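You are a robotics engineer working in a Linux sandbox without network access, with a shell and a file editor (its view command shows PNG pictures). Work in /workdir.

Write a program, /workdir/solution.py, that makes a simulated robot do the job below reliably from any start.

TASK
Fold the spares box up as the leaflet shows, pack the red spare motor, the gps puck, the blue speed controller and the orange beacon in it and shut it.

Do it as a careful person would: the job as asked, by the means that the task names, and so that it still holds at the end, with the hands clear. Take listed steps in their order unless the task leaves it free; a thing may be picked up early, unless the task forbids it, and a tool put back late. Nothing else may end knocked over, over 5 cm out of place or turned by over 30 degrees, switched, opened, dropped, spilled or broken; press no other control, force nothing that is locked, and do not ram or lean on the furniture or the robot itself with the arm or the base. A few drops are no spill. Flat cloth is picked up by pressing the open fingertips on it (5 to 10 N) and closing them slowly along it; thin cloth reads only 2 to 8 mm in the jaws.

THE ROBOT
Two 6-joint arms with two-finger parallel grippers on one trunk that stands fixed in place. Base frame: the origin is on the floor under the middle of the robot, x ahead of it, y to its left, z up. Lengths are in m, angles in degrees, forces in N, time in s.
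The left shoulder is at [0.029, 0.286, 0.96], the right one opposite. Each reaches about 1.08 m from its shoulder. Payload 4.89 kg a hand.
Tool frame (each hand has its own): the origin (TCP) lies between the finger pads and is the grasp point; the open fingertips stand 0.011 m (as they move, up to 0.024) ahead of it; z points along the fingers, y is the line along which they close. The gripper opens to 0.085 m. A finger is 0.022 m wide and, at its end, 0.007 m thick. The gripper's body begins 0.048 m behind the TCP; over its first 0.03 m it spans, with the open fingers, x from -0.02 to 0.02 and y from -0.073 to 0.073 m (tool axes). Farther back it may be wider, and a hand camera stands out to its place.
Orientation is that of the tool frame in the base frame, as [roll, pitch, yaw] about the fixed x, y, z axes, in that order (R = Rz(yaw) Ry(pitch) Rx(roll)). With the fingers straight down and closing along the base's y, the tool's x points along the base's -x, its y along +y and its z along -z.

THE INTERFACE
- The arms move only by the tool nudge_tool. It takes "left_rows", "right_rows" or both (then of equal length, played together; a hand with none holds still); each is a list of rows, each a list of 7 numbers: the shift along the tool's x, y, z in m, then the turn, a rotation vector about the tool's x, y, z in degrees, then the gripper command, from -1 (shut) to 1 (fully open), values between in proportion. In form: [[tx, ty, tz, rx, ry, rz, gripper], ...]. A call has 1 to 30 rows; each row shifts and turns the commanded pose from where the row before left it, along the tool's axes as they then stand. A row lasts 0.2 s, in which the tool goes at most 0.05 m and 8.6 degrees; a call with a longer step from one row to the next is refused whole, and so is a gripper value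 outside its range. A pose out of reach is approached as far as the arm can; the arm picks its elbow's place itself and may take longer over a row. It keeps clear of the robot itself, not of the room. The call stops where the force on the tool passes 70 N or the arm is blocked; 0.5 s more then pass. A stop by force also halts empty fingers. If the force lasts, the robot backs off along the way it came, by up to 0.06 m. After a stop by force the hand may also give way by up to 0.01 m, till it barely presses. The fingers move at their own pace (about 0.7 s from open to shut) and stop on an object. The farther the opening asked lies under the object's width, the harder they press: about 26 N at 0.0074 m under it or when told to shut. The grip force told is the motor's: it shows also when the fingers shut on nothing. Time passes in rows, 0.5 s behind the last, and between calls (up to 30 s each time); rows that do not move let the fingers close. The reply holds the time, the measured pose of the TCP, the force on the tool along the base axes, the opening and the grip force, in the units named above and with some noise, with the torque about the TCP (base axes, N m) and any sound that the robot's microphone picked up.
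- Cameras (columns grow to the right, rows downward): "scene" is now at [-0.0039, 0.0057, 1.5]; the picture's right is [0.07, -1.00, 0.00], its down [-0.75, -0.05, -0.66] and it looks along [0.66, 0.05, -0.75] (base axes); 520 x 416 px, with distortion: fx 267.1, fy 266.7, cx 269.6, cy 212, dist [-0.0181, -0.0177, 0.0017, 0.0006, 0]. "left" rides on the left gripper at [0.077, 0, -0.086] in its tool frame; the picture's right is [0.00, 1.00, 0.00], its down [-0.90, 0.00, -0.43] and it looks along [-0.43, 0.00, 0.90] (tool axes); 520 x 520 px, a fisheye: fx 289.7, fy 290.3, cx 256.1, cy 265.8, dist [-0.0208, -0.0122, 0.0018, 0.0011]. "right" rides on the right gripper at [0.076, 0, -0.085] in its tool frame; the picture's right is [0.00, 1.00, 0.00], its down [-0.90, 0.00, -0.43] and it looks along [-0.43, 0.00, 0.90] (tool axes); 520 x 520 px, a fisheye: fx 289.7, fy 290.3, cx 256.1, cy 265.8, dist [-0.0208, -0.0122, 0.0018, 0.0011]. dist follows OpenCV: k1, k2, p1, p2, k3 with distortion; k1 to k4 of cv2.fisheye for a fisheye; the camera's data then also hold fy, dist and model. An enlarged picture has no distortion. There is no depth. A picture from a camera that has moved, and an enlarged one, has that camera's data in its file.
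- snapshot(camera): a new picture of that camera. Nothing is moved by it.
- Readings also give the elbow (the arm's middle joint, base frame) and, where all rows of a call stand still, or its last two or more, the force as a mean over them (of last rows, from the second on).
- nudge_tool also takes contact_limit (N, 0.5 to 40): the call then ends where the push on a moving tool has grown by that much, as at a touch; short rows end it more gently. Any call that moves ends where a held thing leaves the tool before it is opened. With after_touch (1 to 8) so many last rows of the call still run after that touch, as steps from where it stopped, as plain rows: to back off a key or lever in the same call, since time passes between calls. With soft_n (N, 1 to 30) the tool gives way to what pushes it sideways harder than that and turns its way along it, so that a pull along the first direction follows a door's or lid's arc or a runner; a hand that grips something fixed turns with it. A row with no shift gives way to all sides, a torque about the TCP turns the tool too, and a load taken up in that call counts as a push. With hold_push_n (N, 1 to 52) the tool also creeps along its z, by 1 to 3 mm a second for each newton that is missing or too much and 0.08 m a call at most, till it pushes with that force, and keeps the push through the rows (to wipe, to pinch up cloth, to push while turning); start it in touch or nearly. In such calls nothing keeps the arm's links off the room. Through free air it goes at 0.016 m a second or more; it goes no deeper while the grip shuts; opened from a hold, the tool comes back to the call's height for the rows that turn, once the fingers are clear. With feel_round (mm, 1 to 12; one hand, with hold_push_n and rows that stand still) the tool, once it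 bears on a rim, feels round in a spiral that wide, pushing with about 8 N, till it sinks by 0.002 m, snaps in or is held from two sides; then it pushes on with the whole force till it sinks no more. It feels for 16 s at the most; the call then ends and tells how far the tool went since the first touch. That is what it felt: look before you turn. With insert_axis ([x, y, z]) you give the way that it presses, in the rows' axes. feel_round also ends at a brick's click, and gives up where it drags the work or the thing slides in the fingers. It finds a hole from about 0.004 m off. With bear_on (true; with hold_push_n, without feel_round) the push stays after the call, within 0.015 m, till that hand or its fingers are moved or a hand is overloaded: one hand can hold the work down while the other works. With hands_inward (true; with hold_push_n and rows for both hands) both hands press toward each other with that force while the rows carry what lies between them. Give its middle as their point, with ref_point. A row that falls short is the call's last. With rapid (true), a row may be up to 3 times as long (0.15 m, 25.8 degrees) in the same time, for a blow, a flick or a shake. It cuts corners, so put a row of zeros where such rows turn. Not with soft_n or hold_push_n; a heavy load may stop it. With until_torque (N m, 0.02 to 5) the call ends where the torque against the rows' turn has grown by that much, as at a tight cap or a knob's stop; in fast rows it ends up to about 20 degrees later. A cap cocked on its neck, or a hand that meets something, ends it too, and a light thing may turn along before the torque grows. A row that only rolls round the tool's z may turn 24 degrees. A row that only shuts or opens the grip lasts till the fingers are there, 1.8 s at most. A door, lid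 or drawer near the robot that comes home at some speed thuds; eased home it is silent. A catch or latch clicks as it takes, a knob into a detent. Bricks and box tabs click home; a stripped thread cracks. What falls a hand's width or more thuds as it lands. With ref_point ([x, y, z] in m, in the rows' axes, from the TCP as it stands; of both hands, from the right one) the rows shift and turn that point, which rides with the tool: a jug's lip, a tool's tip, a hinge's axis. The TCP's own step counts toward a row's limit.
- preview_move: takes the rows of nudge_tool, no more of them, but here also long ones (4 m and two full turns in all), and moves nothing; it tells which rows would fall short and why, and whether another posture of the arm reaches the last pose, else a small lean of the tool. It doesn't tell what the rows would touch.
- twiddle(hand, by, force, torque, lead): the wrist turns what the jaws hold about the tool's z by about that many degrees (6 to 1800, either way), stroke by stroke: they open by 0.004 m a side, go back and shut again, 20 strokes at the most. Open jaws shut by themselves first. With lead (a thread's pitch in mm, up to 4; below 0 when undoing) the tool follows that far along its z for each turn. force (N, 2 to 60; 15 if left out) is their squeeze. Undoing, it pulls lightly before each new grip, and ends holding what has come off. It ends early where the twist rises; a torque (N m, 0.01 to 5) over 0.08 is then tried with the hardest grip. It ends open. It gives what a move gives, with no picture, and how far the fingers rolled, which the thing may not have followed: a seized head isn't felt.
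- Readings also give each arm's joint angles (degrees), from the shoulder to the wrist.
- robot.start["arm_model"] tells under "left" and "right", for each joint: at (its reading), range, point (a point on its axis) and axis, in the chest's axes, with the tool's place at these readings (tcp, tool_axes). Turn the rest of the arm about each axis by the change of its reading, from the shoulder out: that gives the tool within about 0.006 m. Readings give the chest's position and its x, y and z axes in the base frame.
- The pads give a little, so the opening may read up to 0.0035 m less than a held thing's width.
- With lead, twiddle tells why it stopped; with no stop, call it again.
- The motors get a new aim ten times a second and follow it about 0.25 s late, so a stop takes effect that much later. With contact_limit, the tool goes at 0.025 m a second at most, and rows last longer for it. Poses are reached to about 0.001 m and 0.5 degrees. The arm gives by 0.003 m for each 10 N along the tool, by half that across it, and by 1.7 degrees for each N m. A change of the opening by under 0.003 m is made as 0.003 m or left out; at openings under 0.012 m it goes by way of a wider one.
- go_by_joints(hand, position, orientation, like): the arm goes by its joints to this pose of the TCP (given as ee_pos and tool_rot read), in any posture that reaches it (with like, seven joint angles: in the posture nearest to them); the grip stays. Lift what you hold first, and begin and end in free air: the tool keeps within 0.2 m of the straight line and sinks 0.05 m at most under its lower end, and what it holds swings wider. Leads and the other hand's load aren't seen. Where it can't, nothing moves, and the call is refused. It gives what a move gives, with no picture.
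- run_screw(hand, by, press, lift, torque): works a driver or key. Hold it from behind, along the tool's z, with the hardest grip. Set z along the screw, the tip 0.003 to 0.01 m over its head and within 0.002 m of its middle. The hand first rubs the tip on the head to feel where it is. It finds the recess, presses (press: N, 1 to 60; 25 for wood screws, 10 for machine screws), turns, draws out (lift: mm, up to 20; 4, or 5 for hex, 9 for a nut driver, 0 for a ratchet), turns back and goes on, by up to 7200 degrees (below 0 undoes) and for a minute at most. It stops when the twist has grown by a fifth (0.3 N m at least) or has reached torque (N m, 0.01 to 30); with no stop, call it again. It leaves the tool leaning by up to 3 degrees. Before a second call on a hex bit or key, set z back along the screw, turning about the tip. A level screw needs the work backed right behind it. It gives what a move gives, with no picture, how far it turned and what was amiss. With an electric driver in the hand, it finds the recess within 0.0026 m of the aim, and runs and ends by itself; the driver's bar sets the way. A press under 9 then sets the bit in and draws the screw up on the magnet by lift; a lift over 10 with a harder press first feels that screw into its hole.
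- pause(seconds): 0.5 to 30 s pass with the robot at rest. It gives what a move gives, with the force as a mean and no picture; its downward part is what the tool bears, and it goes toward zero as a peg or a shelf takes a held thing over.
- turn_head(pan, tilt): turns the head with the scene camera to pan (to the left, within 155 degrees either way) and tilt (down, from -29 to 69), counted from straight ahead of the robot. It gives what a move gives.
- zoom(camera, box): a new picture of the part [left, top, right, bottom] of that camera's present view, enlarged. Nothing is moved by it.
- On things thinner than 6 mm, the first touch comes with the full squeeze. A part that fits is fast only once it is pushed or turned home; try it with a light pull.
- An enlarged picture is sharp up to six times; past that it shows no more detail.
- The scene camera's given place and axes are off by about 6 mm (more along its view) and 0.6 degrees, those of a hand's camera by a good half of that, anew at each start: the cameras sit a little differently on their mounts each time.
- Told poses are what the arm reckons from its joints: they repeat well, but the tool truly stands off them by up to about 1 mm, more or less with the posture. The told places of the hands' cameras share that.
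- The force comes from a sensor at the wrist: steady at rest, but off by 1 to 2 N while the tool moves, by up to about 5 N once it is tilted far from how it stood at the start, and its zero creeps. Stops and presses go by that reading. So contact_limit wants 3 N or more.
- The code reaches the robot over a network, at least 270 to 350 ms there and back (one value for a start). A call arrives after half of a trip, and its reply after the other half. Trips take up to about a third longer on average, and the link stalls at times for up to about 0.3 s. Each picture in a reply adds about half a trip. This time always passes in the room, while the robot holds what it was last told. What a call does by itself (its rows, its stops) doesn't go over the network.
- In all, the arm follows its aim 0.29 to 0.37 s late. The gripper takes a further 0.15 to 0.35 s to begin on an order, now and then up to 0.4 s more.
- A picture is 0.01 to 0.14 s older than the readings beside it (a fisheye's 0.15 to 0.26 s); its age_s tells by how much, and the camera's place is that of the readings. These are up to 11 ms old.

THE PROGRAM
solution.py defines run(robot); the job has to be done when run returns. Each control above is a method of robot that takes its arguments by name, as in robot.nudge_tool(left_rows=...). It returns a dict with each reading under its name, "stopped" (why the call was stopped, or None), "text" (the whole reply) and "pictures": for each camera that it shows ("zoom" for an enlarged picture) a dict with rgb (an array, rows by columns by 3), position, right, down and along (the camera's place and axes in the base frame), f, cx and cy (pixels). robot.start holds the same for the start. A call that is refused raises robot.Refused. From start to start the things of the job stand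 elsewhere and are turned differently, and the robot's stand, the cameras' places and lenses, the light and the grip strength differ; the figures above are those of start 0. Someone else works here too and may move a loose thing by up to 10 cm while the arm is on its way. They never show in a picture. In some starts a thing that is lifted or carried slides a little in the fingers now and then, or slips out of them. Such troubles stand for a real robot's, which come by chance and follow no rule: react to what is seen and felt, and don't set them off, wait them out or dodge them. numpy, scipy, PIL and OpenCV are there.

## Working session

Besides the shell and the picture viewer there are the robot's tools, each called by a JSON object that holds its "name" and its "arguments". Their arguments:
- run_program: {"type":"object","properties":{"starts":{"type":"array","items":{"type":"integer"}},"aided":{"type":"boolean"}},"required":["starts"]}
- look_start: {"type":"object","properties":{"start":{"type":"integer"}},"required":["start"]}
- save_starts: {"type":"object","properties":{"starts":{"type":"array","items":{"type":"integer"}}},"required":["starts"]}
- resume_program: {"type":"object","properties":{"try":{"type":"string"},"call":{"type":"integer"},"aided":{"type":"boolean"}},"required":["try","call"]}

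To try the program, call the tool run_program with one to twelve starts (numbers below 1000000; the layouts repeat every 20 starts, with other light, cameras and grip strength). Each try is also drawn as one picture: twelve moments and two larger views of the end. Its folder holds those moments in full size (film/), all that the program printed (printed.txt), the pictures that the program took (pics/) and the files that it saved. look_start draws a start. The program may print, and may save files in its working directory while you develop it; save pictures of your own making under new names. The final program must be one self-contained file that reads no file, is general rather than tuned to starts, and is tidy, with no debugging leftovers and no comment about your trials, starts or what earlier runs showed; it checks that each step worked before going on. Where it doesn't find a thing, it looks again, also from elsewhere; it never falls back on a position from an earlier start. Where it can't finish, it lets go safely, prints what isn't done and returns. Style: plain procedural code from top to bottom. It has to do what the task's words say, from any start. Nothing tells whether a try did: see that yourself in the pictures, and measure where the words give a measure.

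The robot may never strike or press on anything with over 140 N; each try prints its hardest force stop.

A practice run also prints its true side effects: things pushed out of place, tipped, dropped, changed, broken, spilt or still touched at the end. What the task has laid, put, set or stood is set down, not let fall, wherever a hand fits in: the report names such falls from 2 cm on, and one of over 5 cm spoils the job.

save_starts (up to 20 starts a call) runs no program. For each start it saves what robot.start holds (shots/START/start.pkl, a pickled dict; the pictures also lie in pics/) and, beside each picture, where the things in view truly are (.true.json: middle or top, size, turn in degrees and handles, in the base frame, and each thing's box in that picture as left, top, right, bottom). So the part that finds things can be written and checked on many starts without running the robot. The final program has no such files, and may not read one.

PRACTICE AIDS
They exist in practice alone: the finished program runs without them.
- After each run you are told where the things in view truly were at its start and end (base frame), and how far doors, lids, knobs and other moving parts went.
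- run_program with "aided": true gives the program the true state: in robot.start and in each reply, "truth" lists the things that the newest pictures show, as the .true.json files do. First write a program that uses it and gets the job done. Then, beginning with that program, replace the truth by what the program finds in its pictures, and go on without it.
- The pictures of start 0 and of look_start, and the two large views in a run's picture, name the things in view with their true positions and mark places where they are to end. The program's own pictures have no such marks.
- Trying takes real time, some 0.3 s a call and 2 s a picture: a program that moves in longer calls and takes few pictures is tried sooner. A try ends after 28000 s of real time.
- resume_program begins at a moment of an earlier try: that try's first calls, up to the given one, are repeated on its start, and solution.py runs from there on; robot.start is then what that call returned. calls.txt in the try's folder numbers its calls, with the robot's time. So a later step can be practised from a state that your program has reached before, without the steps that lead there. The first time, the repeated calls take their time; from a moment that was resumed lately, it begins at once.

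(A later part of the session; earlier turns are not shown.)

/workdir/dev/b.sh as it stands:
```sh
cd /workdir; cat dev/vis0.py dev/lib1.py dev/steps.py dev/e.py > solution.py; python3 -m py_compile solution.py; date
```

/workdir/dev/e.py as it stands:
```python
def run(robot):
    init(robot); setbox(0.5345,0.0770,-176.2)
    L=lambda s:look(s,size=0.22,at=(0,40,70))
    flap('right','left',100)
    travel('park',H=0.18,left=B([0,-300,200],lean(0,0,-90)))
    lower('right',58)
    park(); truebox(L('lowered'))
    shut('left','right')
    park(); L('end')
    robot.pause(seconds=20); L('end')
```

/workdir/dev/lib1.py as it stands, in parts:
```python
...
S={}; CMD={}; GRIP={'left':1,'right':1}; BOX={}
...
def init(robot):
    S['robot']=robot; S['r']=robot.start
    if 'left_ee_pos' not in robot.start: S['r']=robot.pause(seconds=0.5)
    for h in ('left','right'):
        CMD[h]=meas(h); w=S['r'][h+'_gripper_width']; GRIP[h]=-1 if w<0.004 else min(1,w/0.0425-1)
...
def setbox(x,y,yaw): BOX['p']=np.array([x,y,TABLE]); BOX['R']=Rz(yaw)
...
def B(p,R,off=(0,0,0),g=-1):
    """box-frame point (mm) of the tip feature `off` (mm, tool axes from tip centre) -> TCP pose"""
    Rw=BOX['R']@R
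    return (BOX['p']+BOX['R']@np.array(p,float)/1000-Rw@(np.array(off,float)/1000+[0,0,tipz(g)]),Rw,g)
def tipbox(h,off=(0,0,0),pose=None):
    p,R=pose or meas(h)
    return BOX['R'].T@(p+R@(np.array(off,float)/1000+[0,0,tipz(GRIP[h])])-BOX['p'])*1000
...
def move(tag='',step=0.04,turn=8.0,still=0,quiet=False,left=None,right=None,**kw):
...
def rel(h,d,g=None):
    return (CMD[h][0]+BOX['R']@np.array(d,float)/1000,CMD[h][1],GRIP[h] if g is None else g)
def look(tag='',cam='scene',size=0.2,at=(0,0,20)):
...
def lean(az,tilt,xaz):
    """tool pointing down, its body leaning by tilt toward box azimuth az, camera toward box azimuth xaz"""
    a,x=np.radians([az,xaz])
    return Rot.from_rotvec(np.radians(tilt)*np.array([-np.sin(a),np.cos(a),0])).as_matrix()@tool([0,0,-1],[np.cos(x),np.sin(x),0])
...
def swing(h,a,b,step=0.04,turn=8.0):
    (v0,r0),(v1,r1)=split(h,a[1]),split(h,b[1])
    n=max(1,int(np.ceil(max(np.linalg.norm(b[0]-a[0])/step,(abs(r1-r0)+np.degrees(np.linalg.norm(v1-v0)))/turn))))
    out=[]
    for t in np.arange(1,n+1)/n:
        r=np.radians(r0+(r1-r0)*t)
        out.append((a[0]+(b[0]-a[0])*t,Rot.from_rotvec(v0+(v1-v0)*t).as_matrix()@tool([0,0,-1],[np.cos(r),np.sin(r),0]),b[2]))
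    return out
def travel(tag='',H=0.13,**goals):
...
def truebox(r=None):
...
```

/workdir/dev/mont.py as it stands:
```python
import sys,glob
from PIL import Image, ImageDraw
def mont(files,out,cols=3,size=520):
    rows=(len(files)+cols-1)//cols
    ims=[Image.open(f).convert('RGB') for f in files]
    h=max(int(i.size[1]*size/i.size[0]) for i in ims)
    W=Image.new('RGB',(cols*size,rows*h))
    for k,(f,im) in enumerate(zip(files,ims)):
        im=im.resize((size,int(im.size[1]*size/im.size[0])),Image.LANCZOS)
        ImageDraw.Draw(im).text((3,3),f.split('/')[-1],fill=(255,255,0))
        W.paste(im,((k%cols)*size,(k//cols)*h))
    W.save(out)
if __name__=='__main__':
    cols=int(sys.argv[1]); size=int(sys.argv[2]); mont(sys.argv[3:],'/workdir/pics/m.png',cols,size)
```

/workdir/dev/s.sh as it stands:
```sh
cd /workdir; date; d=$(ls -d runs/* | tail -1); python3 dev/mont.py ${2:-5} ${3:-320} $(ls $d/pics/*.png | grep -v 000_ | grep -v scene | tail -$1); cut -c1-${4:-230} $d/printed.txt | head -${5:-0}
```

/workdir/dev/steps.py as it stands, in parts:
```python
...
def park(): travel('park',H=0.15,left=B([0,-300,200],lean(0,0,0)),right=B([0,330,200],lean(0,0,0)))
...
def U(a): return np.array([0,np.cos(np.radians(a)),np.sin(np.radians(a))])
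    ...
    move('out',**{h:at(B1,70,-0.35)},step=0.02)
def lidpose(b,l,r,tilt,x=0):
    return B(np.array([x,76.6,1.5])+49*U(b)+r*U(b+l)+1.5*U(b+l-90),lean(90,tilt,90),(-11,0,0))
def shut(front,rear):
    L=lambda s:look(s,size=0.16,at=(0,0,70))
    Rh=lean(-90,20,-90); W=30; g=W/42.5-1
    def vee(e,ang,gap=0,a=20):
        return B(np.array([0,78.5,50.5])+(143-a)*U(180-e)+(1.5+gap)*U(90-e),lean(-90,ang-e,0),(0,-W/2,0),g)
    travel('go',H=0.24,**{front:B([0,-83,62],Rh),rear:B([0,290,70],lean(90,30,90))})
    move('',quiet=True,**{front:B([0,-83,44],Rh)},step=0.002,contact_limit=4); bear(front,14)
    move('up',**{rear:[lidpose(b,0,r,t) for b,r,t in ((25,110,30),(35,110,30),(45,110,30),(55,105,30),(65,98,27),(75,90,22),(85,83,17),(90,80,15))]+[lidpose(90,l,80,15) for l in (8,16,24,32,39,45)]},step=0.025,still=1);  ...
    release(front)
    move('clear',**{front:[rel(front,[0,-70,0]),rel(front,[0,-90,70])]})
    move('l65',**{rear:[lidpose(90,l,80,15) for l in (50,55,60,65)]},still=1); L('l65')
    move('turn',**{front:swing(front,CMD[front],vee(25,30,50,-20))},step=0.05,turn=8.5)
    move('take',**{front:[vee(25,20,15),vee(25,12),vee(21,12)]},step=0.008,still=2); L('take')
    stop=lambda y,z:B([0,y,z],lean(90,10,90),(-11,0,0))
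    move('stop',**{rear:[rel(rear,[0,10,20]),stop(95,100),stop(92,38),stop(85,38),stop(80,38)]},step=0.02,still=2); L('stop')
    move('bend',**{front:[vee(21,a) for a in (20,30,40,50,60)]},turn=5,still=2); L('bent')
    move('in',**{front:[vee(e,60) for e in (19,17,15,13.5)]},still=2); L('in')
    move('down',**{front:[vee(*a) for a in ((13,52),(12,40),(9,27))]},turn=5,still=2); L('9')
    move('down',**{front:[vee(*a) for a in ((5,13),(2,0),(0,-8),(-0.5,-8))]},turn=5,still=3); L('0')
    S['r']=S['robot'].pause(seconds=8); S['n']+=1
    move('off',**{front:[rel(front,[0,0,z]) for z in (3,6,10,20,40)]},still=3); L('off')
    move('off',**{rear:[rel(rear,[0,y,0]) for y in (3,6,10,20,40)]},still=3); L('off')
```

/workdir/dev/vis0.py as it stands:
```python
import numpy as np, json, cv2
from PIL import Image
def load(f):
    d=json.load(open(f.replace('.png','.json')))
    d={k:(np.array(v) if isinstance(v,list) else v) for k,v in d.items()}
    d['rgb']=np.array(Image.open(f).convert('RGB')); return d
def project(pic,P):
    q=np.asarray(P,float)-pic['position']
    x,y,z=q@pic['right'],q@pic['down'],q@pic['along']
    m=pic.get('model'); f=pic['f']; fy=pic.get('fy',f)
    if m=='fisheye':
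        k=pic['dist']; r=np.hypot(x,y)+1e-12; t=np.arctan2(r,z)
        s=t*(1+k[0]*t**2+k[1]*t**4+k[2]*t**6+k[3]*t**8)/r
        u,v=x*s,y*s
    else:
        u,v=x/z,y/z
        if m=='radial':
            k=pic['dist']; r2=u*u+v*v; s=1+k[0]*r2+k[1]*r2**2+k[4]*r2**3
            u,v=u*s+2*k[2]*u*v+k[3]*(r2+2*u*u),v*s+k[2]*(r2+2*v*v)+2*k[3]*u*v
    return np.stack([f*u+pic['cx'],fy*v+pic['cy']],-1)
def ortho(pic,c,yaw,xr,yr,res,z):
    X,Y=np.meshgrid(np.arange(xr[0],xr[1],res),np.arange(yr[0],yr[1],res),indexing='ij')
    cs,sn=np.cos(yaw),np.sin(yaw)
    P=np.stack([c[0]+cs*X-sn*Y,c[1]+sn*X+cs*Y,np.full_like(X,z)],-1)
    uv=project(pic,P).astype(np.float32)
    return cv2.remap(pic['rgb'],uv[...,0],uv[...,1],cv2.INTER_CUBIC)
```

View /workdir/pics/m.png

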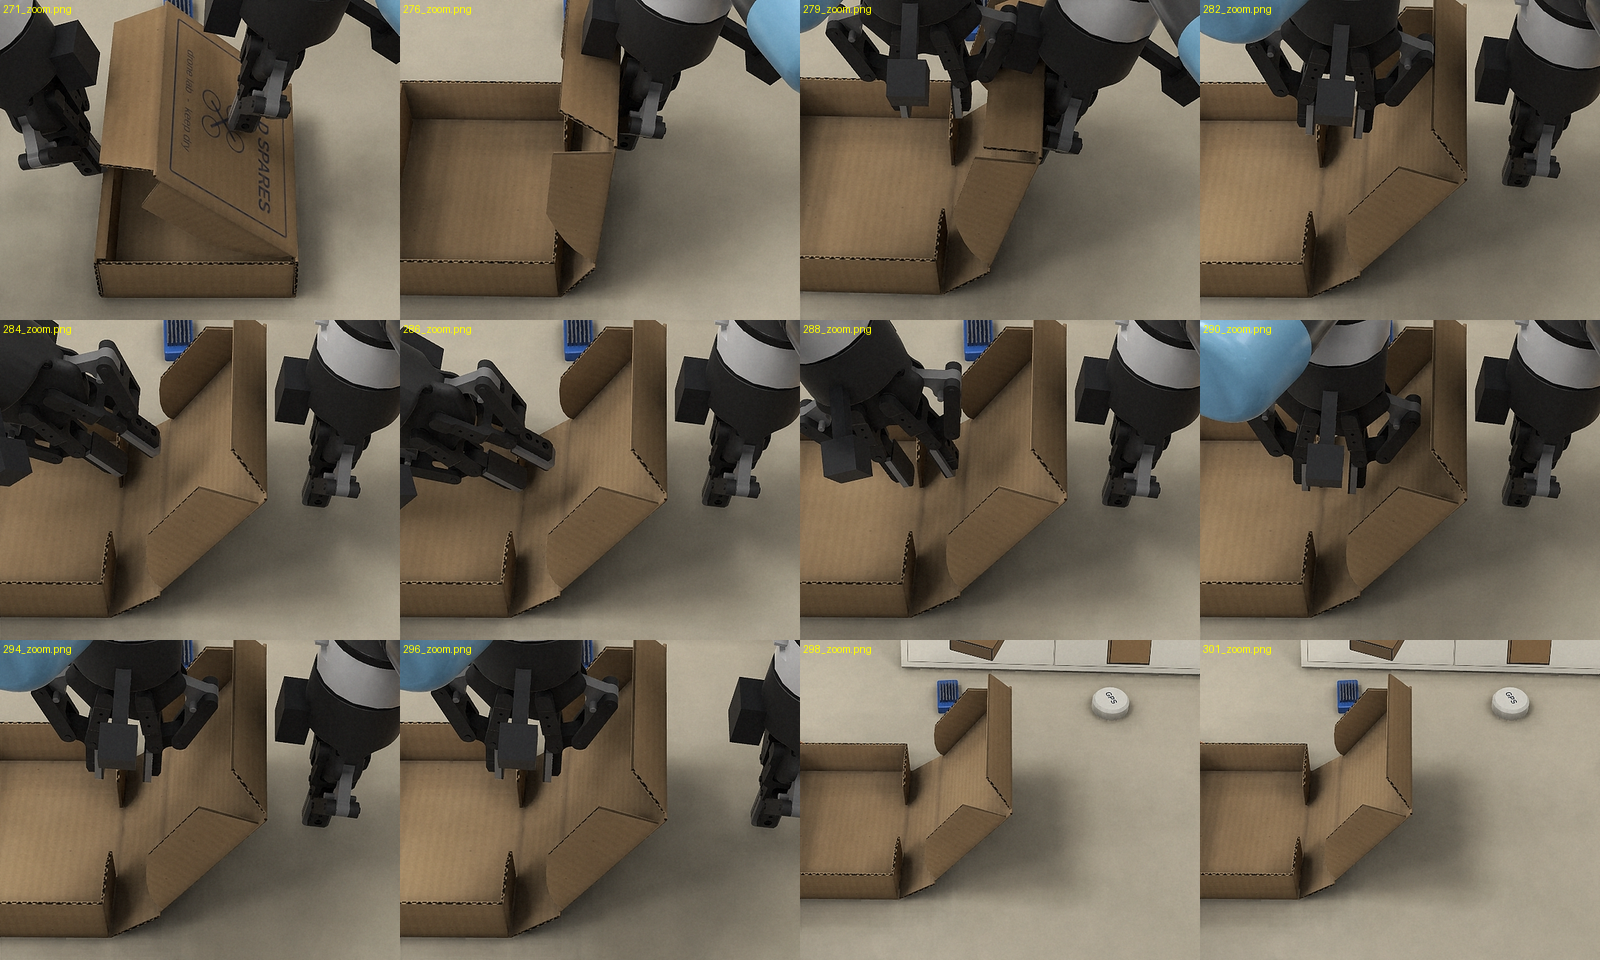

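```bash
cd /workdir; python3 - <<'E'
s=open('dev/steps.py').read()
s=s[:s.index('def lidpose')]
s+='''def lidpose(b,l,r,tilt,x=0):
    d=np.radians(tilt-(180-b-l))
    return B(np.array([x,76.6,1.5])+49*U(b)+r*U(b+l)+(1.5+11*abs(np.sin(d)))*U(b+l-90),lean(90,tilt,90))
def shut(front,rear):
    L=lambda s:look(s,size=0.16,at=(0,0,70))
    W=30; g=W/42.5-1
    def vee(e,ang,gap=0,a=20):
        return B(np.array([0,78.5,50.5])+(143-a)*U(180-e)+(1.5+gap)*U(90-e),lean(-90,ang-e,0),(0,-W/2,0),g)
    def edge(l,z,y=0): return B([0,-77.5+y,z],lean(-90,l,-90),(-4,0,0))
    travel('go',H=0.24,**{front:edge(20,62),rear:B([0,290,70],lean(90,30,90))})
    move('touch',**{front:edge(20,44)},step=0.002,contact_limit=4)
    z=tipbox(front,(-4,0,0))[2]
    move('press',**{front:edge(20,z-5,1)},step=0.003,still=2)
    move('up',**{rear:[lidpose(b,0,r,t) for b,r,t in ((25,116,30),(35,114,30),(45,112,30),(55,107,30),(65,100,27),(75,92,24),(85,85,21),(90,82,20))]+[lidpose(90,l,r,t) for l,r,t in ((8,80,20),(16,77,20),(24,75,22),(32,73,24),(40,72,26))]},step=0.025,still=1); L('l40')
    move('lean',**{front:[edge(20,z),edge(42,z)]},still=1)
    move('l67',**{rear:[lidpose(90,l,72,t) for l,t in ((46,30),(52,34),(57,38),(62,40),(67,40))]},still=1); L('l67')
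    move('clear',**{front:[rel(front,[0,-12,8]),rel(front,[0,-50,25]),rel(front,[0,-60,80])]}); L('free')
    move('turn',**{front:swing(front,CMD[front],vee(23,28,40,0))},step=0.05,turn=8.5); L('free')
    move('take',**{front:[vee(23,20,12),vee(23,16),vee(21,16)]},step=0.008,still=2); L('take')
    stop=lambda y,z:B([0,y,z],lean(90,10,90),(-11,0,0))
    move('stop',**{rear:[rel(rear,[0,12,16]),stop(95,90),stop(92,38),stop(85,38),stop(80,38)]},step=0.02,still=2); L('stop')
    move('bend',**{front:[vee(21,a) for a in (20,30,40,50,60)]},turn=5,still=2); L('bent')
    move('in',**{front:[vee(e,60) for e in (19,17,15,13.5)]},still=2); L('in')
    move('down',**{front:[vee(*a) for a in ((13,52),(12,40),(9,27))]},turn=5,still=2); L('9')
    move('down',**{front:[vee(*a) for a in ((5,13),(2,0),(0,-8),(-0.5,-8))]},turn=5,still=3); L('0')
    S['r']=S['robot'].pause(seconds=8); S['n']+=1
    move('off',**{front:[rel(front,[0,0,z]) for z in (3,6,10,20,40)]},still=3); L('off')
    move('off',**{rear:[rel(rear,[0,y,0]) for y in (3,6,10,20,40)]},still=3); L('off')
'''
open('dev/steps.py','w').write(s)
open('dev/e.py','w').write('''def run(robot):
    init(robot); setbox(0.5363,0.0773,-176.4)
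    L=lambda s:look(s,size=0.22,at=(0,40,70))
    truebox(L('lowered'))
    shut('left','right')
    park(); L('end')
    robot.pause(seconds=20); L('end')
''')
E
sh dev/b.sh; sed -n 28,38p runs/034_start2/calls.txt; wc -l runs/034_start2/calls.txt; grep -n . runs/034_start2/calls.txt | sed -n 210,220p
```

```text
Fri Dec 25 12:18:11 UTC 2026
28 80.8 s nudge_tool
29 81.1 s zoom
30 86.0 s nudge_tool
31 88.2 s nudge_tool
32 89.5 s nudge_tool
33 91.2 s nudge_tool
34 94.1 s nudge_tool
35 98.8 s nudge_tool
36 103.7 s pause
37 105.6 s nudge_tool
38 108.6 s nudge_tool
247 runs/034_start2/calls.txt
210:210 460.9 s nudge_tool
211:211 461.2 s zoom
212:212 463.7 s nudge_tool
213:213 465.3 s nudge_tool
214:214 469.0 s nudge_tool
215:215 469.4 s zoom
216:216 475.1 s nudge_tool
217:217 477.6 s nudge_tool
218:218 479.4 s nudge_tool
219:219 484.9 s nudge_tool
220:220 485.2 s zoom
```

{"name": "resume_program", "arguments": {"try": "034_start2", "call": 214, "aided": true}}

```text
start 2: the program ran to its end; ended at 559 s after 35 calls; force stops 0; side effects: none; picture: runs/035_start2/film.png
truly, at the start (base frame, m): spares box middle [0.529, 0.071, 0.741], turned -176.0 degrees; red spare motor middle [0.662, -0.229, 0.751], turned 39.0 degrees; spares box inside top [0.529, 0.069, 0.743], turned -176.0 degrees; gps puck middle [0.754, -0.094, 0.749], turned -155.0 degrees; blue speed controller middle [0.755, 0.121, 0.748], turned 7.0 degrees; orange beacon middle [0.639, 0.31, 0.749], turned -103.0 degrees; spares box lid flap middle [0.548, -0.217, 0.741], turned to 0.0 degrees (shut 90.0, open 0.0); spares box left lid wing middle [0.647, -0.122, 0.741], turned to 0.0 degrees (shut 90.0, open 0.0); spares box lid middle [0.542, -0.126, 0.741],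 turned to 0.0 degrees (shut 90.0, open 0.0); spares box left front ear middle [0.638, 0.18, 0.741], turned to -0.0 degrees (shut 90.0, open 0.0); spares box left back ear middle [0.651, -0.022, 0.741], turned to 0.0 degrees (shut 90.0, open 0.0); gps mast middle [0.827, 0.667, 0.79], turned 90.0 degrees; spares box inner wall middle [0.519, 0.227, 0.741], turned to 0.0 degrees (shut 90.0, open 0.0); spares box right lid wing middle [0.436, -0.136, 0.741], turned to 0.0 degrees (shut 90.0, open 0.0); spares box wall top middle [0.521, 0.2, 0.741], turned to -0.0 degrees (shut 90.0, open 0.0); spares box back wall middle [0.536, -0.03, 0.741], turned to -0.0 degrees (shut 90.0, open 0.0)
truly, at the end (base frame, m): spares box middle [0.538, 0.082, 0.741], turned -177.0 degrees; red spare motor middle [0.662, -0.229, 0.751], turned 39.0 degrees; spares box inside top [0.538, 0.08, 0.743], turned -177.0 degrees; gps puck middle [0.754, -0.094, 0.749], turned -155.0 degrees; blue speed controller middle [0.755, 0.121, 0.748], turned 7.0 degrees; orange beacon middle [0.639, 0.31, 0.749], turned -103.0 degrees; spares box lid flap middle [0.542, 0.011, 0.936], turned to 23.5 degrees (shut 90.0, open 0.0); spares box lid middle [0.543, -0.013, 0.849], turned to 51.4 degrees (shut 90.0, open 0.0); spares box wall top middle [0.534, 0.155, 0.791], turned to 88.4 degrees (shut 90.0, open 0.0); spares box front wall middle [0.533, 0.159, 0.766], turned to 89.4 degrees (shut 90.0, open 0.0); spares box right lid wing middle [0.458, 0.001, 0.849], turned to 100.0 degrees (shut 90.0, open 0.0); spares box left lid wing middle [0.625, 0.01, 0.849], turned to 101.2 degrees (shut 90.0, open 0.0); spares box inner wall middle [0.534, 0.152, 0.767], turned to 90.8 degrees (shut 90.0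, open 0.0); spares box back wall middle [0.543, -0.011, 0.76], turned to 49.3 degrees (shut 90.0, open 0.0); spares box right back ear middle [0.478, 0.004, 0.766], turned to 88.5 degrees (shut 90.0, open 0.0); spares box left back ear middle [0.606, 0.012, 0.766], turned to 88.6 degrees (shut 90.0, open 0.0)
truly, parts that move: spares box lid flap turns from 90 (shut) to 0 (open) degrees: 0 at the start, 0 to 97.4 on the way, 23.5 at the end; spares box left lid wing turns from 90 (shut) to 0 (open) degrees: 0 at the start, 0 to 101.6 on the way, 101.2 at the end; spares box lid turns from 90 (shut) to 0 (open) degrees: 0 at the start, -0.7 to 88.1 on the way, 51.4 at the end; spares box left front ear turns from 90 (shut) to 0 (open) degrees: -0 at the start, -0 to -0 on the way, -0 at the end; spares box left back ear turns from 90 (shut) to 0 (open) degrees: 0 at the start, 0 to 90.1 on the way, 88.6 at the end; spares box inner wall turns from 90 (shut) to 0 (open) degrees: 0 at the start, 0 to 90.9 on the way, 90.8 at the end; spares box right lid wing turns from 90 (shut) to 0 (open) degrees: 0 at the start, 0 to 100.4 on the way, 100 at the end; spares box wall top turns from 90 (shut) to 0 (open) degrees: -0 at the start, -0 to 88.4 on the way, 88.4 at the end
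,290.1,70.0 e 0.4,0.1,-0.0 F 0.1,-1.0,0.0 w0
[4] touch |l -0.3,-79.9,50.5 e -0.2,1.2,0.0 F 0.3,0.5,2.1 w0 STOP touch
[5] press |l -0.4,-79.2,50.2 e -0.3,0.8,4.5 F 3.3,-0.3,14.0 w0
[6] up |r 0.4,35.8,110.2 e 0.4,0.8,0.8 F 0.4,1.0,1.1 w0
[7] L l40: fe ?/90 be ?/90 front 90/88/91 back 90/38/56 wings 102/100 box 537,77,741 y-176 t0
[8] lean |l -0.0,-80.0,49.6 e -0.0,0.4,0.3 F 0.4,-1.0,5.4 w0
[9] l67 |r -0.6,12.3,84.1 e -0.5,0.1,1.2 F -0.1,0.0,2.8 w0
[10] L l67: fe ?/90 be ?/90 front 90/88/91 back 90/64/56 wings 101/100 box 537,79,741 y-176 t0
[11] clear |l 0.8,-139.8,128.9 e 0.8,0.6,-0.4 F 0.4,0.6,1.3 w0
[12] L free: sides 89/89 be 90/90 front ?/88/? back 90/65/56 wings 101/100 box 537,80,741 y-176 t0
[13] turn |l 0.1,-50.9,142.5 e 0.1,0.9,-0.8 F 0.0,0.6,0.3 w30
[14] L free: sides 89/89 be 90/90 front ?/88/? back 90/65/56 wings 101/100 box 537,80,741 y-176 t0
[15] take |l -0.3,-49.1,97.1 e -0.2,1.5,-0.2 F 0.2,-0.2,1.7 w30
[16] L take: be 90/90 front 89/88/91 back 90/68/56 wings 101/100 box 537,79,741 y-176 t0
[17] stop |r -0.4,91.0,36.1 e -0.3,0.1,0.0 F -0.1,-0.4,-0.0 w0
[18] L stop: be 90/90 front 89/88/91 back 90/68/56 wings 101/100 box 537,78,741 y-176 t0
[19] bend |l -0.6,-48.6,90.0 e -0.5,-1.2,3.4 F 2.1,-5.6,8.2 w30
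[20] L bent: fe ?/90 be 89/89 front 89/88/91 back 86/78/83 wings ?/100 box 538,76,741 y-177 t0
[21] in |l -0.9,-51.3,76.4 e -0.8,-0.5,6.3 F 2.0,-5.9,18.2 w36
[22] L in: fe ?/90 be 89/89 front 89/88/91 back 86/78/89 wings ?/100 box 538,75,741 y-177 t0
[23] down |l -1.2,-53.2,78.5 e 0.0,0.0,0.0 F 0.0,-1.1,2.3 w30 STOP stopped in row 5 (left hand): the held thing left the tool; the commanded pose is now the measured one
[24] L 9: fe ?/90 be 89/89 front 89/88/91 back 86/78/75 wings ?/100 box 538,75,741 y-177 t0
[25] down |l -0.7,-57.7,56.8 e -0.7,1.6,3.9 F 2.5,2.4,9.9 w30
[26] L 0: be 90/90 front 89/88/91 back 90/88/8 wings 101/100 box 538,74,741 y-177 t0
[28] off |l -0.5,-59.1,92.5 e -0.5,0.3,-0.4 F 0.7,0.0,0.9 w29
[29] L off: fe ?/90 be 89/89 front 89/88/91 back 86/77/21 wings ?/100 box 538,81,741 y-177 t0
[30] off |r -0.1,133.7,36.0 e 0.0,2.7,-0.1 F 0.5,-0.6,0.3 w0
[31] L off: fe ?/90 be 89/89 front 89/88/91 back 86/77/21 wings ?/100 box 538,81,741 y-177 t0
[32] park |l -0.2,-300.1,199.4 e -0.3,0.0,-0.6 F 0.0,0.2,0.7 w0 |r 0.8,331.4,202.1 e 0.9,1.2,2.1 F 0.4,-0.7,-0.2 w0
[33] L end: be 89/88 front 89/88/91 back 49/51/24 wings 101/100 box 538,82,741 y-177 t0
[34] L end: be 89/88 front 89/88/91 back 49/51/24 wings 101/100 box 538,82,741 y-177 t0
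```

```bash
cd /workdir; sh dev/s.sh 16 4 400
```

```text
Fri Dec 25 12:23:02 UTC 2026
```

View /workdir/pics/m.png

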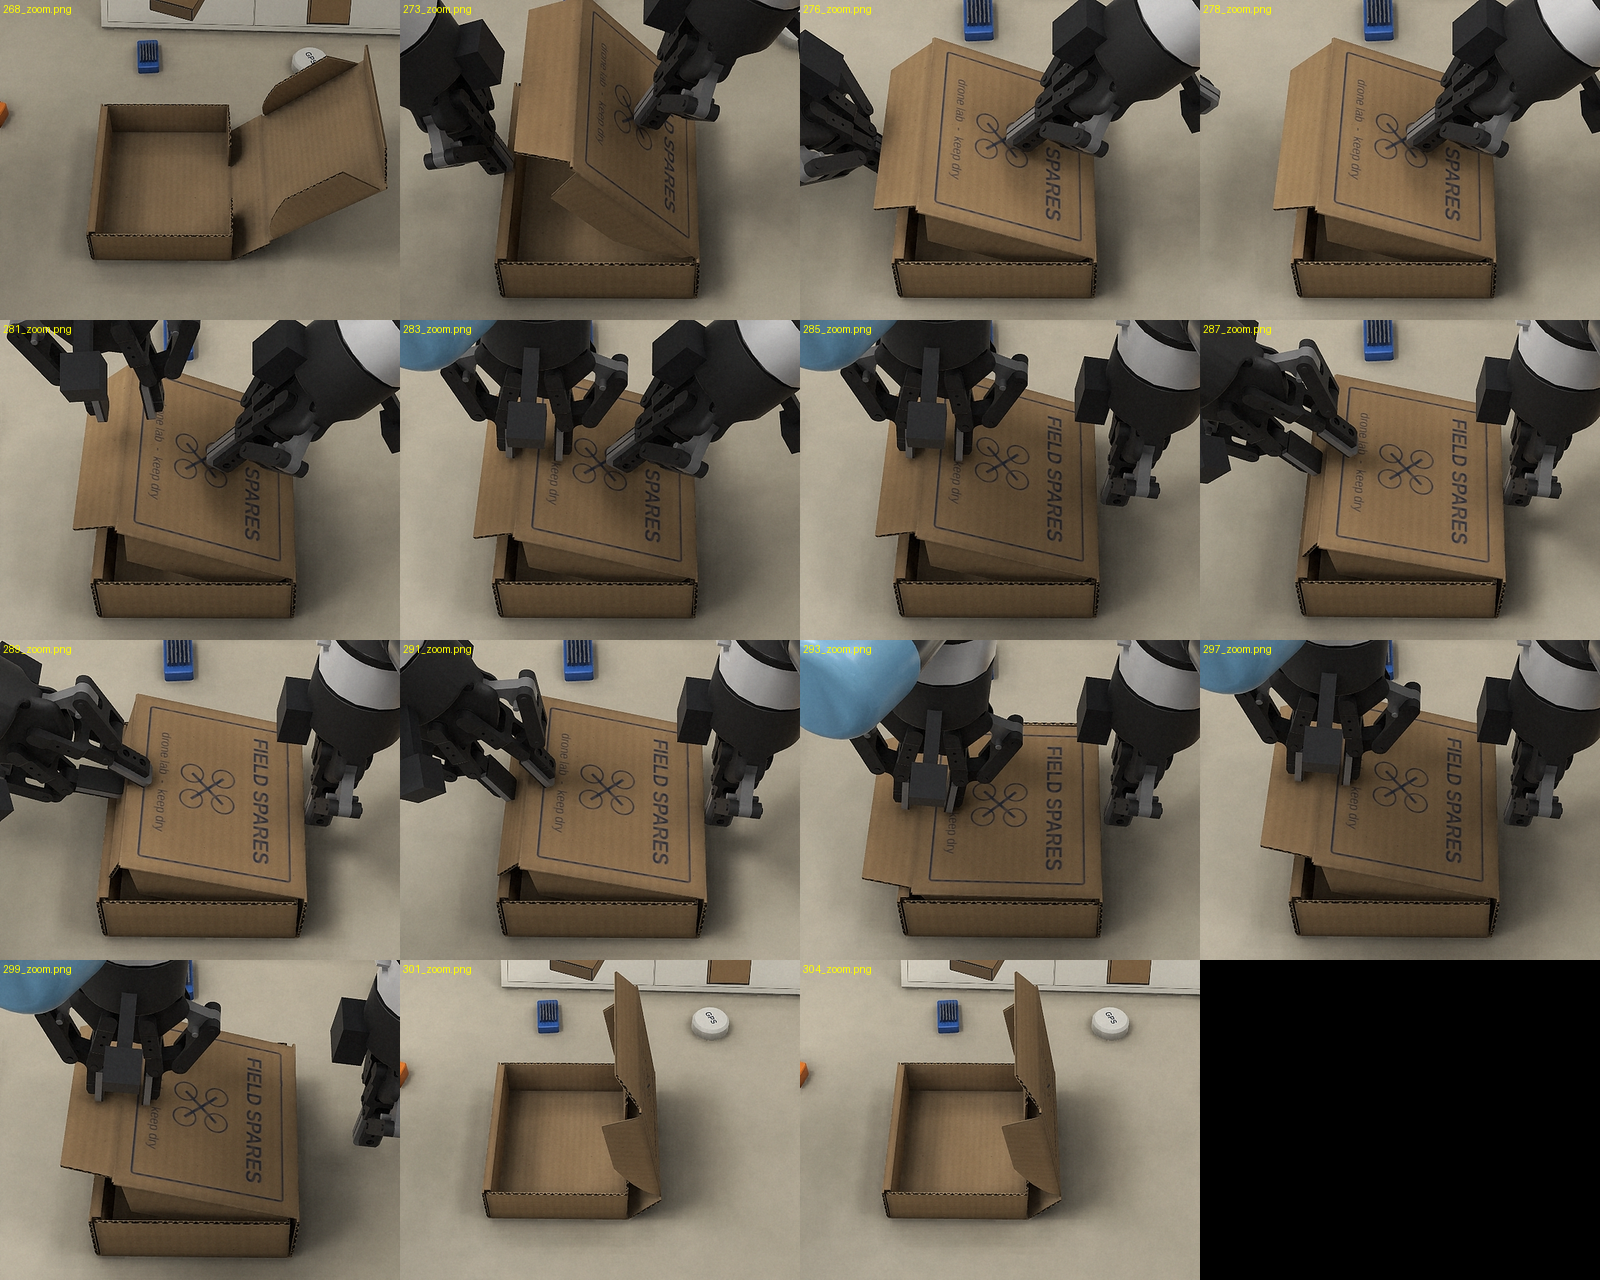

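```bash
cd /workdir; python3 - <<'E'
s=open('dev/steps.py').read()
a=s.index("    W=30; g=W/42.5-1"); b=s.index("    def edge(l,z,y=0)")
s=s[:a]+'''    W=46; g=W/42.5-1; H=np.array([0,78,50.5])
    def vee(e,phi,gap=0,d=23):
        """one finger on the flap, d from its crease, the other gap over the lid"""
        drop=d*np.sin(np.radians(phi))-1.5*np.cos(np.radians(phi))+1.5+gap
        D=H+143*U(180-e)+d*U(180-e+phi)+1.5*U(90-e+phi)
        return B(D,lean(-90,np.degrees(np.arcsin(drop/W))-e,0),(0,W/2,0),g)
    def top(e,l,a=24): return B(H+(143-a)*U(180-e)+1.5*U(90-e),lean(-90,l,0),(0,-W/2,0),g)
'''+s[b:]
a=s.index("    move('turn'"); b=s.index("    S['r']=S['robot'].pause(seconds=8); S['n']+=1\n    move('off'")
s=s[:a]+'''    move('turn',**{front:swing(front,CMD[front],top(42,0,5))},step=0.05,turn=8.5)
    move('take',**{front:[top(29,-3,20),vee(25,42),vee(22,42)]},step=0.008,still=2); L('take')
    stop=lambda y,z:B([0,y,z],lean(90,10,90),(-11,0,0))
    move('stop',**{rear:[rel(rear,[0,12,16]),stop(95,90),stop(92,40),stop(85,40),stop(79,40)]},step=0.02,still=2); L('stop')
    move('bend',**{front:[vee(22,p,gp) for p,gp in ((50,0),(58,0),(66,1),(74,2),(82,3))]},turn=5,still=2); L('82')
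    move('bend',**{front:[vee(22,p,3) for p in (90,98,106)]},turn=5,still=2); L('bent')
    move('in',**{front:[vee(e,106,gp) for e,gp in ((20,3),(18,3),(16,3),(14,2),(12,0))]},still=2); L('in')
    move('down',**{front:[top(12,19,38),top(12,20,30),top(11,18)]},turn=5,still=2); L('11')
    move('down',**{front:[top(8,12),top(5,8),top(2,5),top(0,5),top(-0.7,5)]},turn=5,still=3); L('0')
'''+s[b:]
open('dev/steps.py','w').write(s)
E
sh dev/b.sh
```

```text
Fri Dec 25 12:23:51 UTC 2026
```

{"name": "resume_program", "arguments": {"try": "034_start2", "call": 214, "aided": true}}

```text
start 2: the program ran to its end; ended at 557 s after 36 calls; force stops 1, the hardest at 70 N; side effects: none; picture: runs/036_start2/film.png
truly, at the start (base frame, m): spares box middle [0.529, 0.071, 0.741], turned -176.0 degrees; red spare motor middle [0.662, -0.229, 0.751], turned 39.0 degrees; spares box inside top [0.529, 0.069, 0.743], turned -176.0 degrees; gps puck middle [0.754, -0.094, 0.749], turned -155.0 degrees; blue speed controller middle [0.755, 0.121, 0.748], turned 7.0 degrees; orange beacon middle [0.639, 0.31, 0.749], turned -103.0 degrees; spares box lid flap middle [0.548, -0.217, 0.741], turned to 0.0 degrees (shut 90.0, open 0.0); spares box left lid wing middle [0.647, -0.122, 0.741], turned to 0.0 degrees (shut 90.0, open 0.0); spares box lid middle [0.542, -0.126, 0.741], turned to 0.0 degrees (shut 90.0, open 0.0); spares box left front ear middle [0.638, 0.18, 0.741], turned to -0.0 degrees (shut 90.0, open 0.0); spares box left back ear middle [0.651, -0.022, 0.741], turned to 0.0 degrees (shut 90.0, open 0.0); gps mast middle [0.827, 0.667, 0.79], turned 90.0 degrees; spares box inner wall middle [0.519, 0.227, 0.741], turned to 0.0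 degrees (shut 90.0, open 0.0); spares box right lid wing middle [0.436, -0.136, 0.741], turned to 0.0 degrees (shut 90.0, open 0.0); spares box wall top middle [0.521, 0.2, 0.741], turned to -0.0 degrees (shut 90.0, open 0.0); spares box back wall middle [0.536, -0.03, 0.741], turned to -0.0 degrees (shut 90.0, open 0.0)
truly, at the end (base frame, m): spares box middle [0.538, 0.079, 0.741], turned -176.0 degrees; red spare motor middle [0.662, -0.229, 0.751], turned 39.0 degrees; gps puck middle [0.754, -0.094, 0.749], turned -155.0 degrees; blue speed controller middle [0.755, 0.121, 0.748], turned 7.0 degrees; orange beacon middle [0.639, 0.31, 0.749], turned -103.0 degrees; spares box wall top middle [0.533, 0.152, 0.791], turned to 88.3 degrees (shut 90.0, open 0.0); spares box front wall middle [0.533, 0.156, 0.766], turned to 89.4 degrees (shut 90.0, open 0.0); spares box lid flap middle [0.534, 0.144, 0.776], turned to 88.7 degrees (shut 90.0, open 0.0); spares box inner wall middle [0.534, 0.149, 0.767], turned to 90.9 degrees (shut 90.0, open 0.0); spares box right front ear middle [0.471, 0.148, 0.766], turned to 89.6 degrees (shut 90.0, open 0.0); spares box back wall middle [0.543, 0.001, 0.766], turned to 87.3 degrees (shut 90.0, open 0.0); spares box right back ear middle [0.478, 0.002, 0.766], turned to 89.4 degrees (shut 90.0, open 0.0); spares box lid middle [0.538, 0.072, 0.793], turned to 90.6 degrees (shut 90.0, open 0.0); spares box right lid wing middle [0.455, 0.07, 0.775], turned to 99.8 degrees (shut 90.0, open 0.0); spares box left lid wing middle [0.622, 0.081, 0.775], turned to 100.8 degrees (shut 90.0, open 0.0); spares box right side middle [0.446, 0.073, 0.766], turned to 89.1 degrees (shut 90.0, open 0.0)
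truly, parts that move: spares box lid flap turns from 90 (shut) to 0 (open) degrees: 0 at the start, 0 to 95.5 on the way, 88.7 at the end; spares box left lid wing turns from 90 (shut) to 0 (open) degrees: 0 at the start, 0 to 101.5 on the way, 100.8 at the end; spares box lid turns from 90 (shut) to 0 (open) degrees: 0 at the start, -1.3 to 90.6 on the way, 90.6 at the end; spares box left front ear turns from 90 (shut) to 0 (open) degrees: -0 at the start, -0 to -0 on the way, -0 at the end; spares box left back ear turns from 90 (shut) to 0 (open) degrees: 0 at the start, 0 to 90.1 on the way, 89.4 at the end; spares box inner wall turns from 90 (shut) to 0 (open) degrees: 0 at the start, 0 to 90.9 on the way, 90.9 at the end; spares box right lid wing turns from 90 (shut) to 0 (open) degrees: 0 at the start, 0 to 100.4 on the way, 99.8 at the end; spares box wall top turns from 90 (shut) to 0 (open) degrees: -0 at the start, -0 to 88.4 on the way, 88.3 at the end
press |l 0.4,-79.1,50.2 e 0.4,1.0,4.6 F 3.5,-1.9,13.9 w0
[6] up |r -0.4,126.5,141.9 e 0.0,0.0,0.0 F 0.0,-0.9,0.3 w0 STOP stopped in row 15 (left hand): the force on the tool passed its limit at 70 N (the readings are from after the stop); the commanded pose is now the me
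[7] L l40: sides 89/89 fe ?/90 front 89/88/91 back ?/-1/56 wings 102/100 box 538,80,743 y-176 t1
[8] lean |l -1.1,-79.7,56.1 e -1.0,0.6,6.8 F 0.8,-1.2,7.5 w0
[9] l67 |r 0.2,12.7,84.1 e 0.2,0.7,1.1 F 0.5,-1.0,2.9 w0
[10] L l67: fe ?/90 be ?/90 front 90/88/91 back 90/62/56 wings 101/100 box 538,86,741 y-177 t0
[11] clear |l -0.2,-139.7,133.3 e -0.1,0.7,4.0 F 0.7,0.6,1.3 w0
[12] L free: sides 89/89 be 90/90 front ?/88/? back 90/62/56 wings 101/100 box 537,86,741 y-177 t0
[13] turn |l -0.2,-46.4,149.4 e -0.1,-0.1,5.5 F 0.7,0.4,0.5 w46
[14] take |l -0.1,-52.8,102.2 e -0.0,0.6,5.3 F 0.2,-0.2,1.8 w46
[15] L take: be 90/90 front 89/88/91 back 90/64/56 wings 101/100 box 537,85,741 y-177 t0
[16] stop |r 0.5,89.8,37.5 e 0.5,0.1,-0.6 F -0.2,-0.1,-0.2 w0
[17] L stop: be 90/90 front 89/88/91 back 90/64/56 wings 101/100 box 537,85,741 y-177 t0
[18] bend |l -0.4,-44.8,96.8 e -0.3,0.0,6.2 F 0.5,-0.9,2.5 w46
[19] L 82: fe ?/90 be 90/90 front 89/88/91 back 90/68/71 wings ?/100 box 538,76,741 y-176 t0
[20] bend |l -0.5,-36.1,92.6 e -0.4,-0.1,5.7 F -0.1,-4.1,2.9 w47
[21] L bent: be 90/90 front 89/88/91 back 88/69/94 wings 101/100 box 538,76,741 y-177 t0
[22] in |l -0.0,-40.4,70.3 e 0.1,-0.5,5.4 F -0.0,-3.8,2.5 w47
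[23] L in: fe ?/90 be 89/89 front 89/88/91 back 86/81/96 wings ?/100 box 538,77,741 y-176 t0
[24] down |l -0.6,-59.4,73.1 e -0.5,0.7,5.4 F 0.3,0.6,1.3 w46
[25] L 11: fe ?/90 be 89/89 front 89/88/91 back 86/81/92 wings ?/100 box 538,79,741 y-176 t0
[26] down |l -0.5,-62.7,54.0 e -0.3,0.9,5.4 F 0.3,0.1,2.1 w46
[27] L 0: fe ?/90 be 89/89 front 89/88/91 back 87/90/89 wings ?/100 box 538,79,741 y-176 t0
[29] off |l 0.3,-63.0,94.0 e 0.5,0.7,5.4 F 0.3,0.5,0.9 w46
[30] L off: fe ?/90 be 89/89 front 89/88/91 back 87/91/89 wings ?/100 box 538,79,741 y-176 t0
[31] off |r 0.3,130.1,37.5 e 0.2,0.4,-0.6 F 0.2,-0.6,-0.1 w0
[32] L off: fe ?/90 be 89/89 front 89/88/91 back 87/91/89 wings ?/100 box 538,79,741 y-176 t0
[33] park |l -0.2,-300.0,201.9 e -0.1,-0.4,1.9 F 0.3,0.2,1.4 w0 |r 0.6,330.7,198.7 e 0.6,0.8,-1.3 F 0.1,-0.7,-0.3 w0
[34] L end: fe ?/90 be 89/89 front 89/88/91 back 87/91/89 wings ?/100 box 538,79,741 y-176 t0
[35] L end: fe ?/90 be 89/89 front 89/88/91 back 87/91/89 wings ?/100 box 538,79,741 y-176 t0
```

```bash
cd /workdir; sh dev/s.sh 12 4 400
```

```text
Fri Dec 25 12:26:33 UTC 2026
```

View /workdir/pics/m.png

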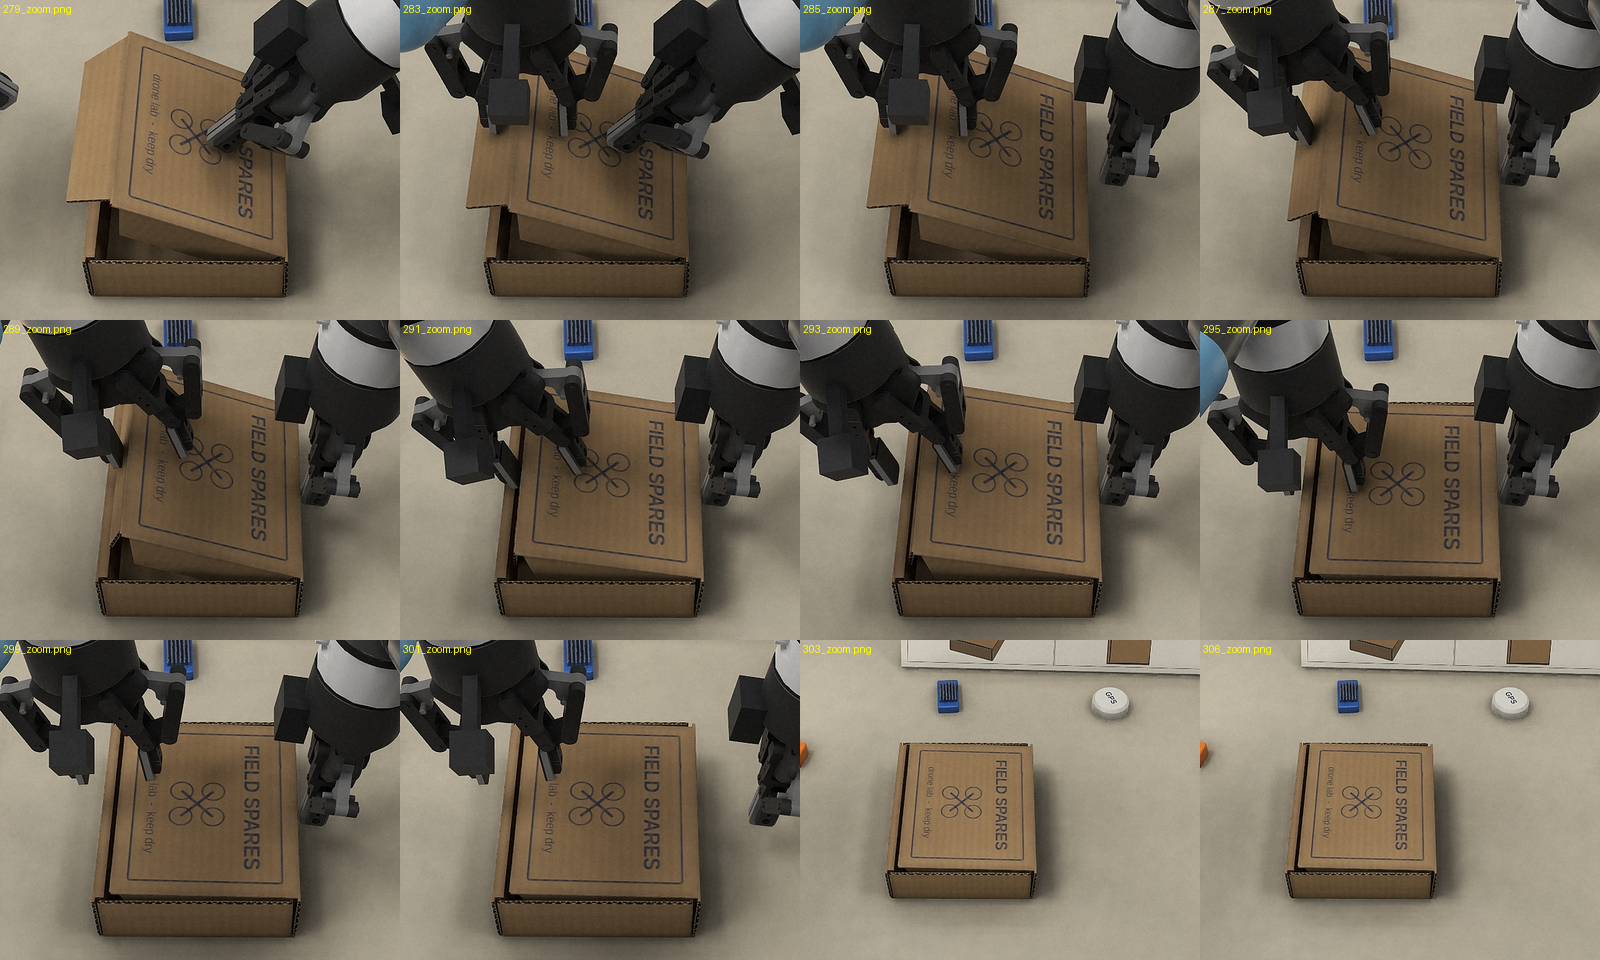

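```bash
cd /workdir; head -9 runs/036_start2/printed.txt | cut -c1-400; head -8 runs/035_start2/printed.txt | cut -c1-300; ls runs/036_start2/film runs/036_start2/pics | head -40; python3 dev/mont.py 2 700 $(ls runs/036_start2/pics/*zoom.png | head -2)
```

```text
[2] L lowered: fe ?/90 be 89/? front 89/88/91 back 41/0/56 wings 102/100 box 536,77,741 y-176 t0
box 0.5363 0.0773 -176.63 3
[3] go |l 0.5,-80.1,62.0 e 0.4,1.1,1.4 F 0.7,0.5,1.5 w0 |r 0.3,290.4,69.6 e 0.5,0.4,-0.4 F 0.1,-1.4,0.4 w0
[4] touch |l 0.2,-80.1,50.4 e 0.1,1.1,0.0 F 0.3,0.6,1.9 w0 STOP touch
[5] press |l 0.4,-79.1,50.2 e 0.4,1.0,4.6 F 3.5,-1.9,13.9 w0
[6] up |r -0.4,126.5,141.9 e 0.0,0.0,0.0 F 0.0,-0.9,0.3 w0 STOP stopped in row 15 (left hand): the force on the tool passed its limit at 70 N (the readings are from after the stop); the commanded pose is now the me
[7] L l40: sides 89/89 fe ?/90 front 89/88/91 back ?/-1/56 wings 102/100 box 538,80,743 y-176 t1
[8] lean |l -1.1,-79.7,56.1 e -1.0,0.6,6.8 F 0.8,-1.2,7.5 w0
[9] l67 |r 0.2,12.7,84.1 e 0.2,0.7,1.1 F 0.5,-1.0,2.9 w0
[2] L lowered: be 89/89 front 89/88/91 back 41/0/56 wings 102/100 box 536,77,741 y-176 t0
box 0.5363 0.0773 -176.63 3
[3] go |l 0.5,-80.0,61.5 e 0.6,1.2,0.9 F 0.8,0.6,1.4 w0 |r 0.3,290.1,70.0 e 0.4,0.1,-0.0 F 0.1,-1.0,0.0 w0
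[4] touch |l -0.3,-79.9,50.5 e -0.2,1.2,0.0 F 0.3,0.5,2.1 w0 STOP touch
[5] press |l -0.4,-79.2,50.2 e -0.3,0.8,4.5 F 3.3,-0.3,14.0 w0
[6] up |r 0.4,35.8,110.2 e 0.4,0.8,0.8 F 0.4,1.0,1.1 w0
[7] L l40: fe ?/90 be ?/90 front 90/88/91 back 90/38/56 wings 102/100 box 537,77,741 y-176 t0
[8] lean |l -0.0,-80.0,49.6 e -0.0,0.4,0.3 F 0.4,-1.0,5.4 w0
runs/036_start2/film:
00_465s.png
01_465s.png
02_469s.png
03_469s.png
04_495s.png
05_495s.png
06_525s.png
07_525s.png
08_557s.png
09_557s.png
10_557s.png
11_557s.png

runs/036_start2/pics:
268_scene.json
268_scene.png
269_zoom.json
269_zoom.png
274_zoom.json
274_zoom.png
277_zoom.json
277_zoom.png
279_zoom.json
279_zoom.png
283_zoom.json
283_zoom.png
285_zoom.json
285_zoom.png
287_zoom.json
287_zoom.png
289_zoom.json
289_zoom.png
291_zoom.json
291_zoom.png
293_zoom.json
293_zoom.png
295_zoom.json
295_zoom.png
299_zoom.json
```

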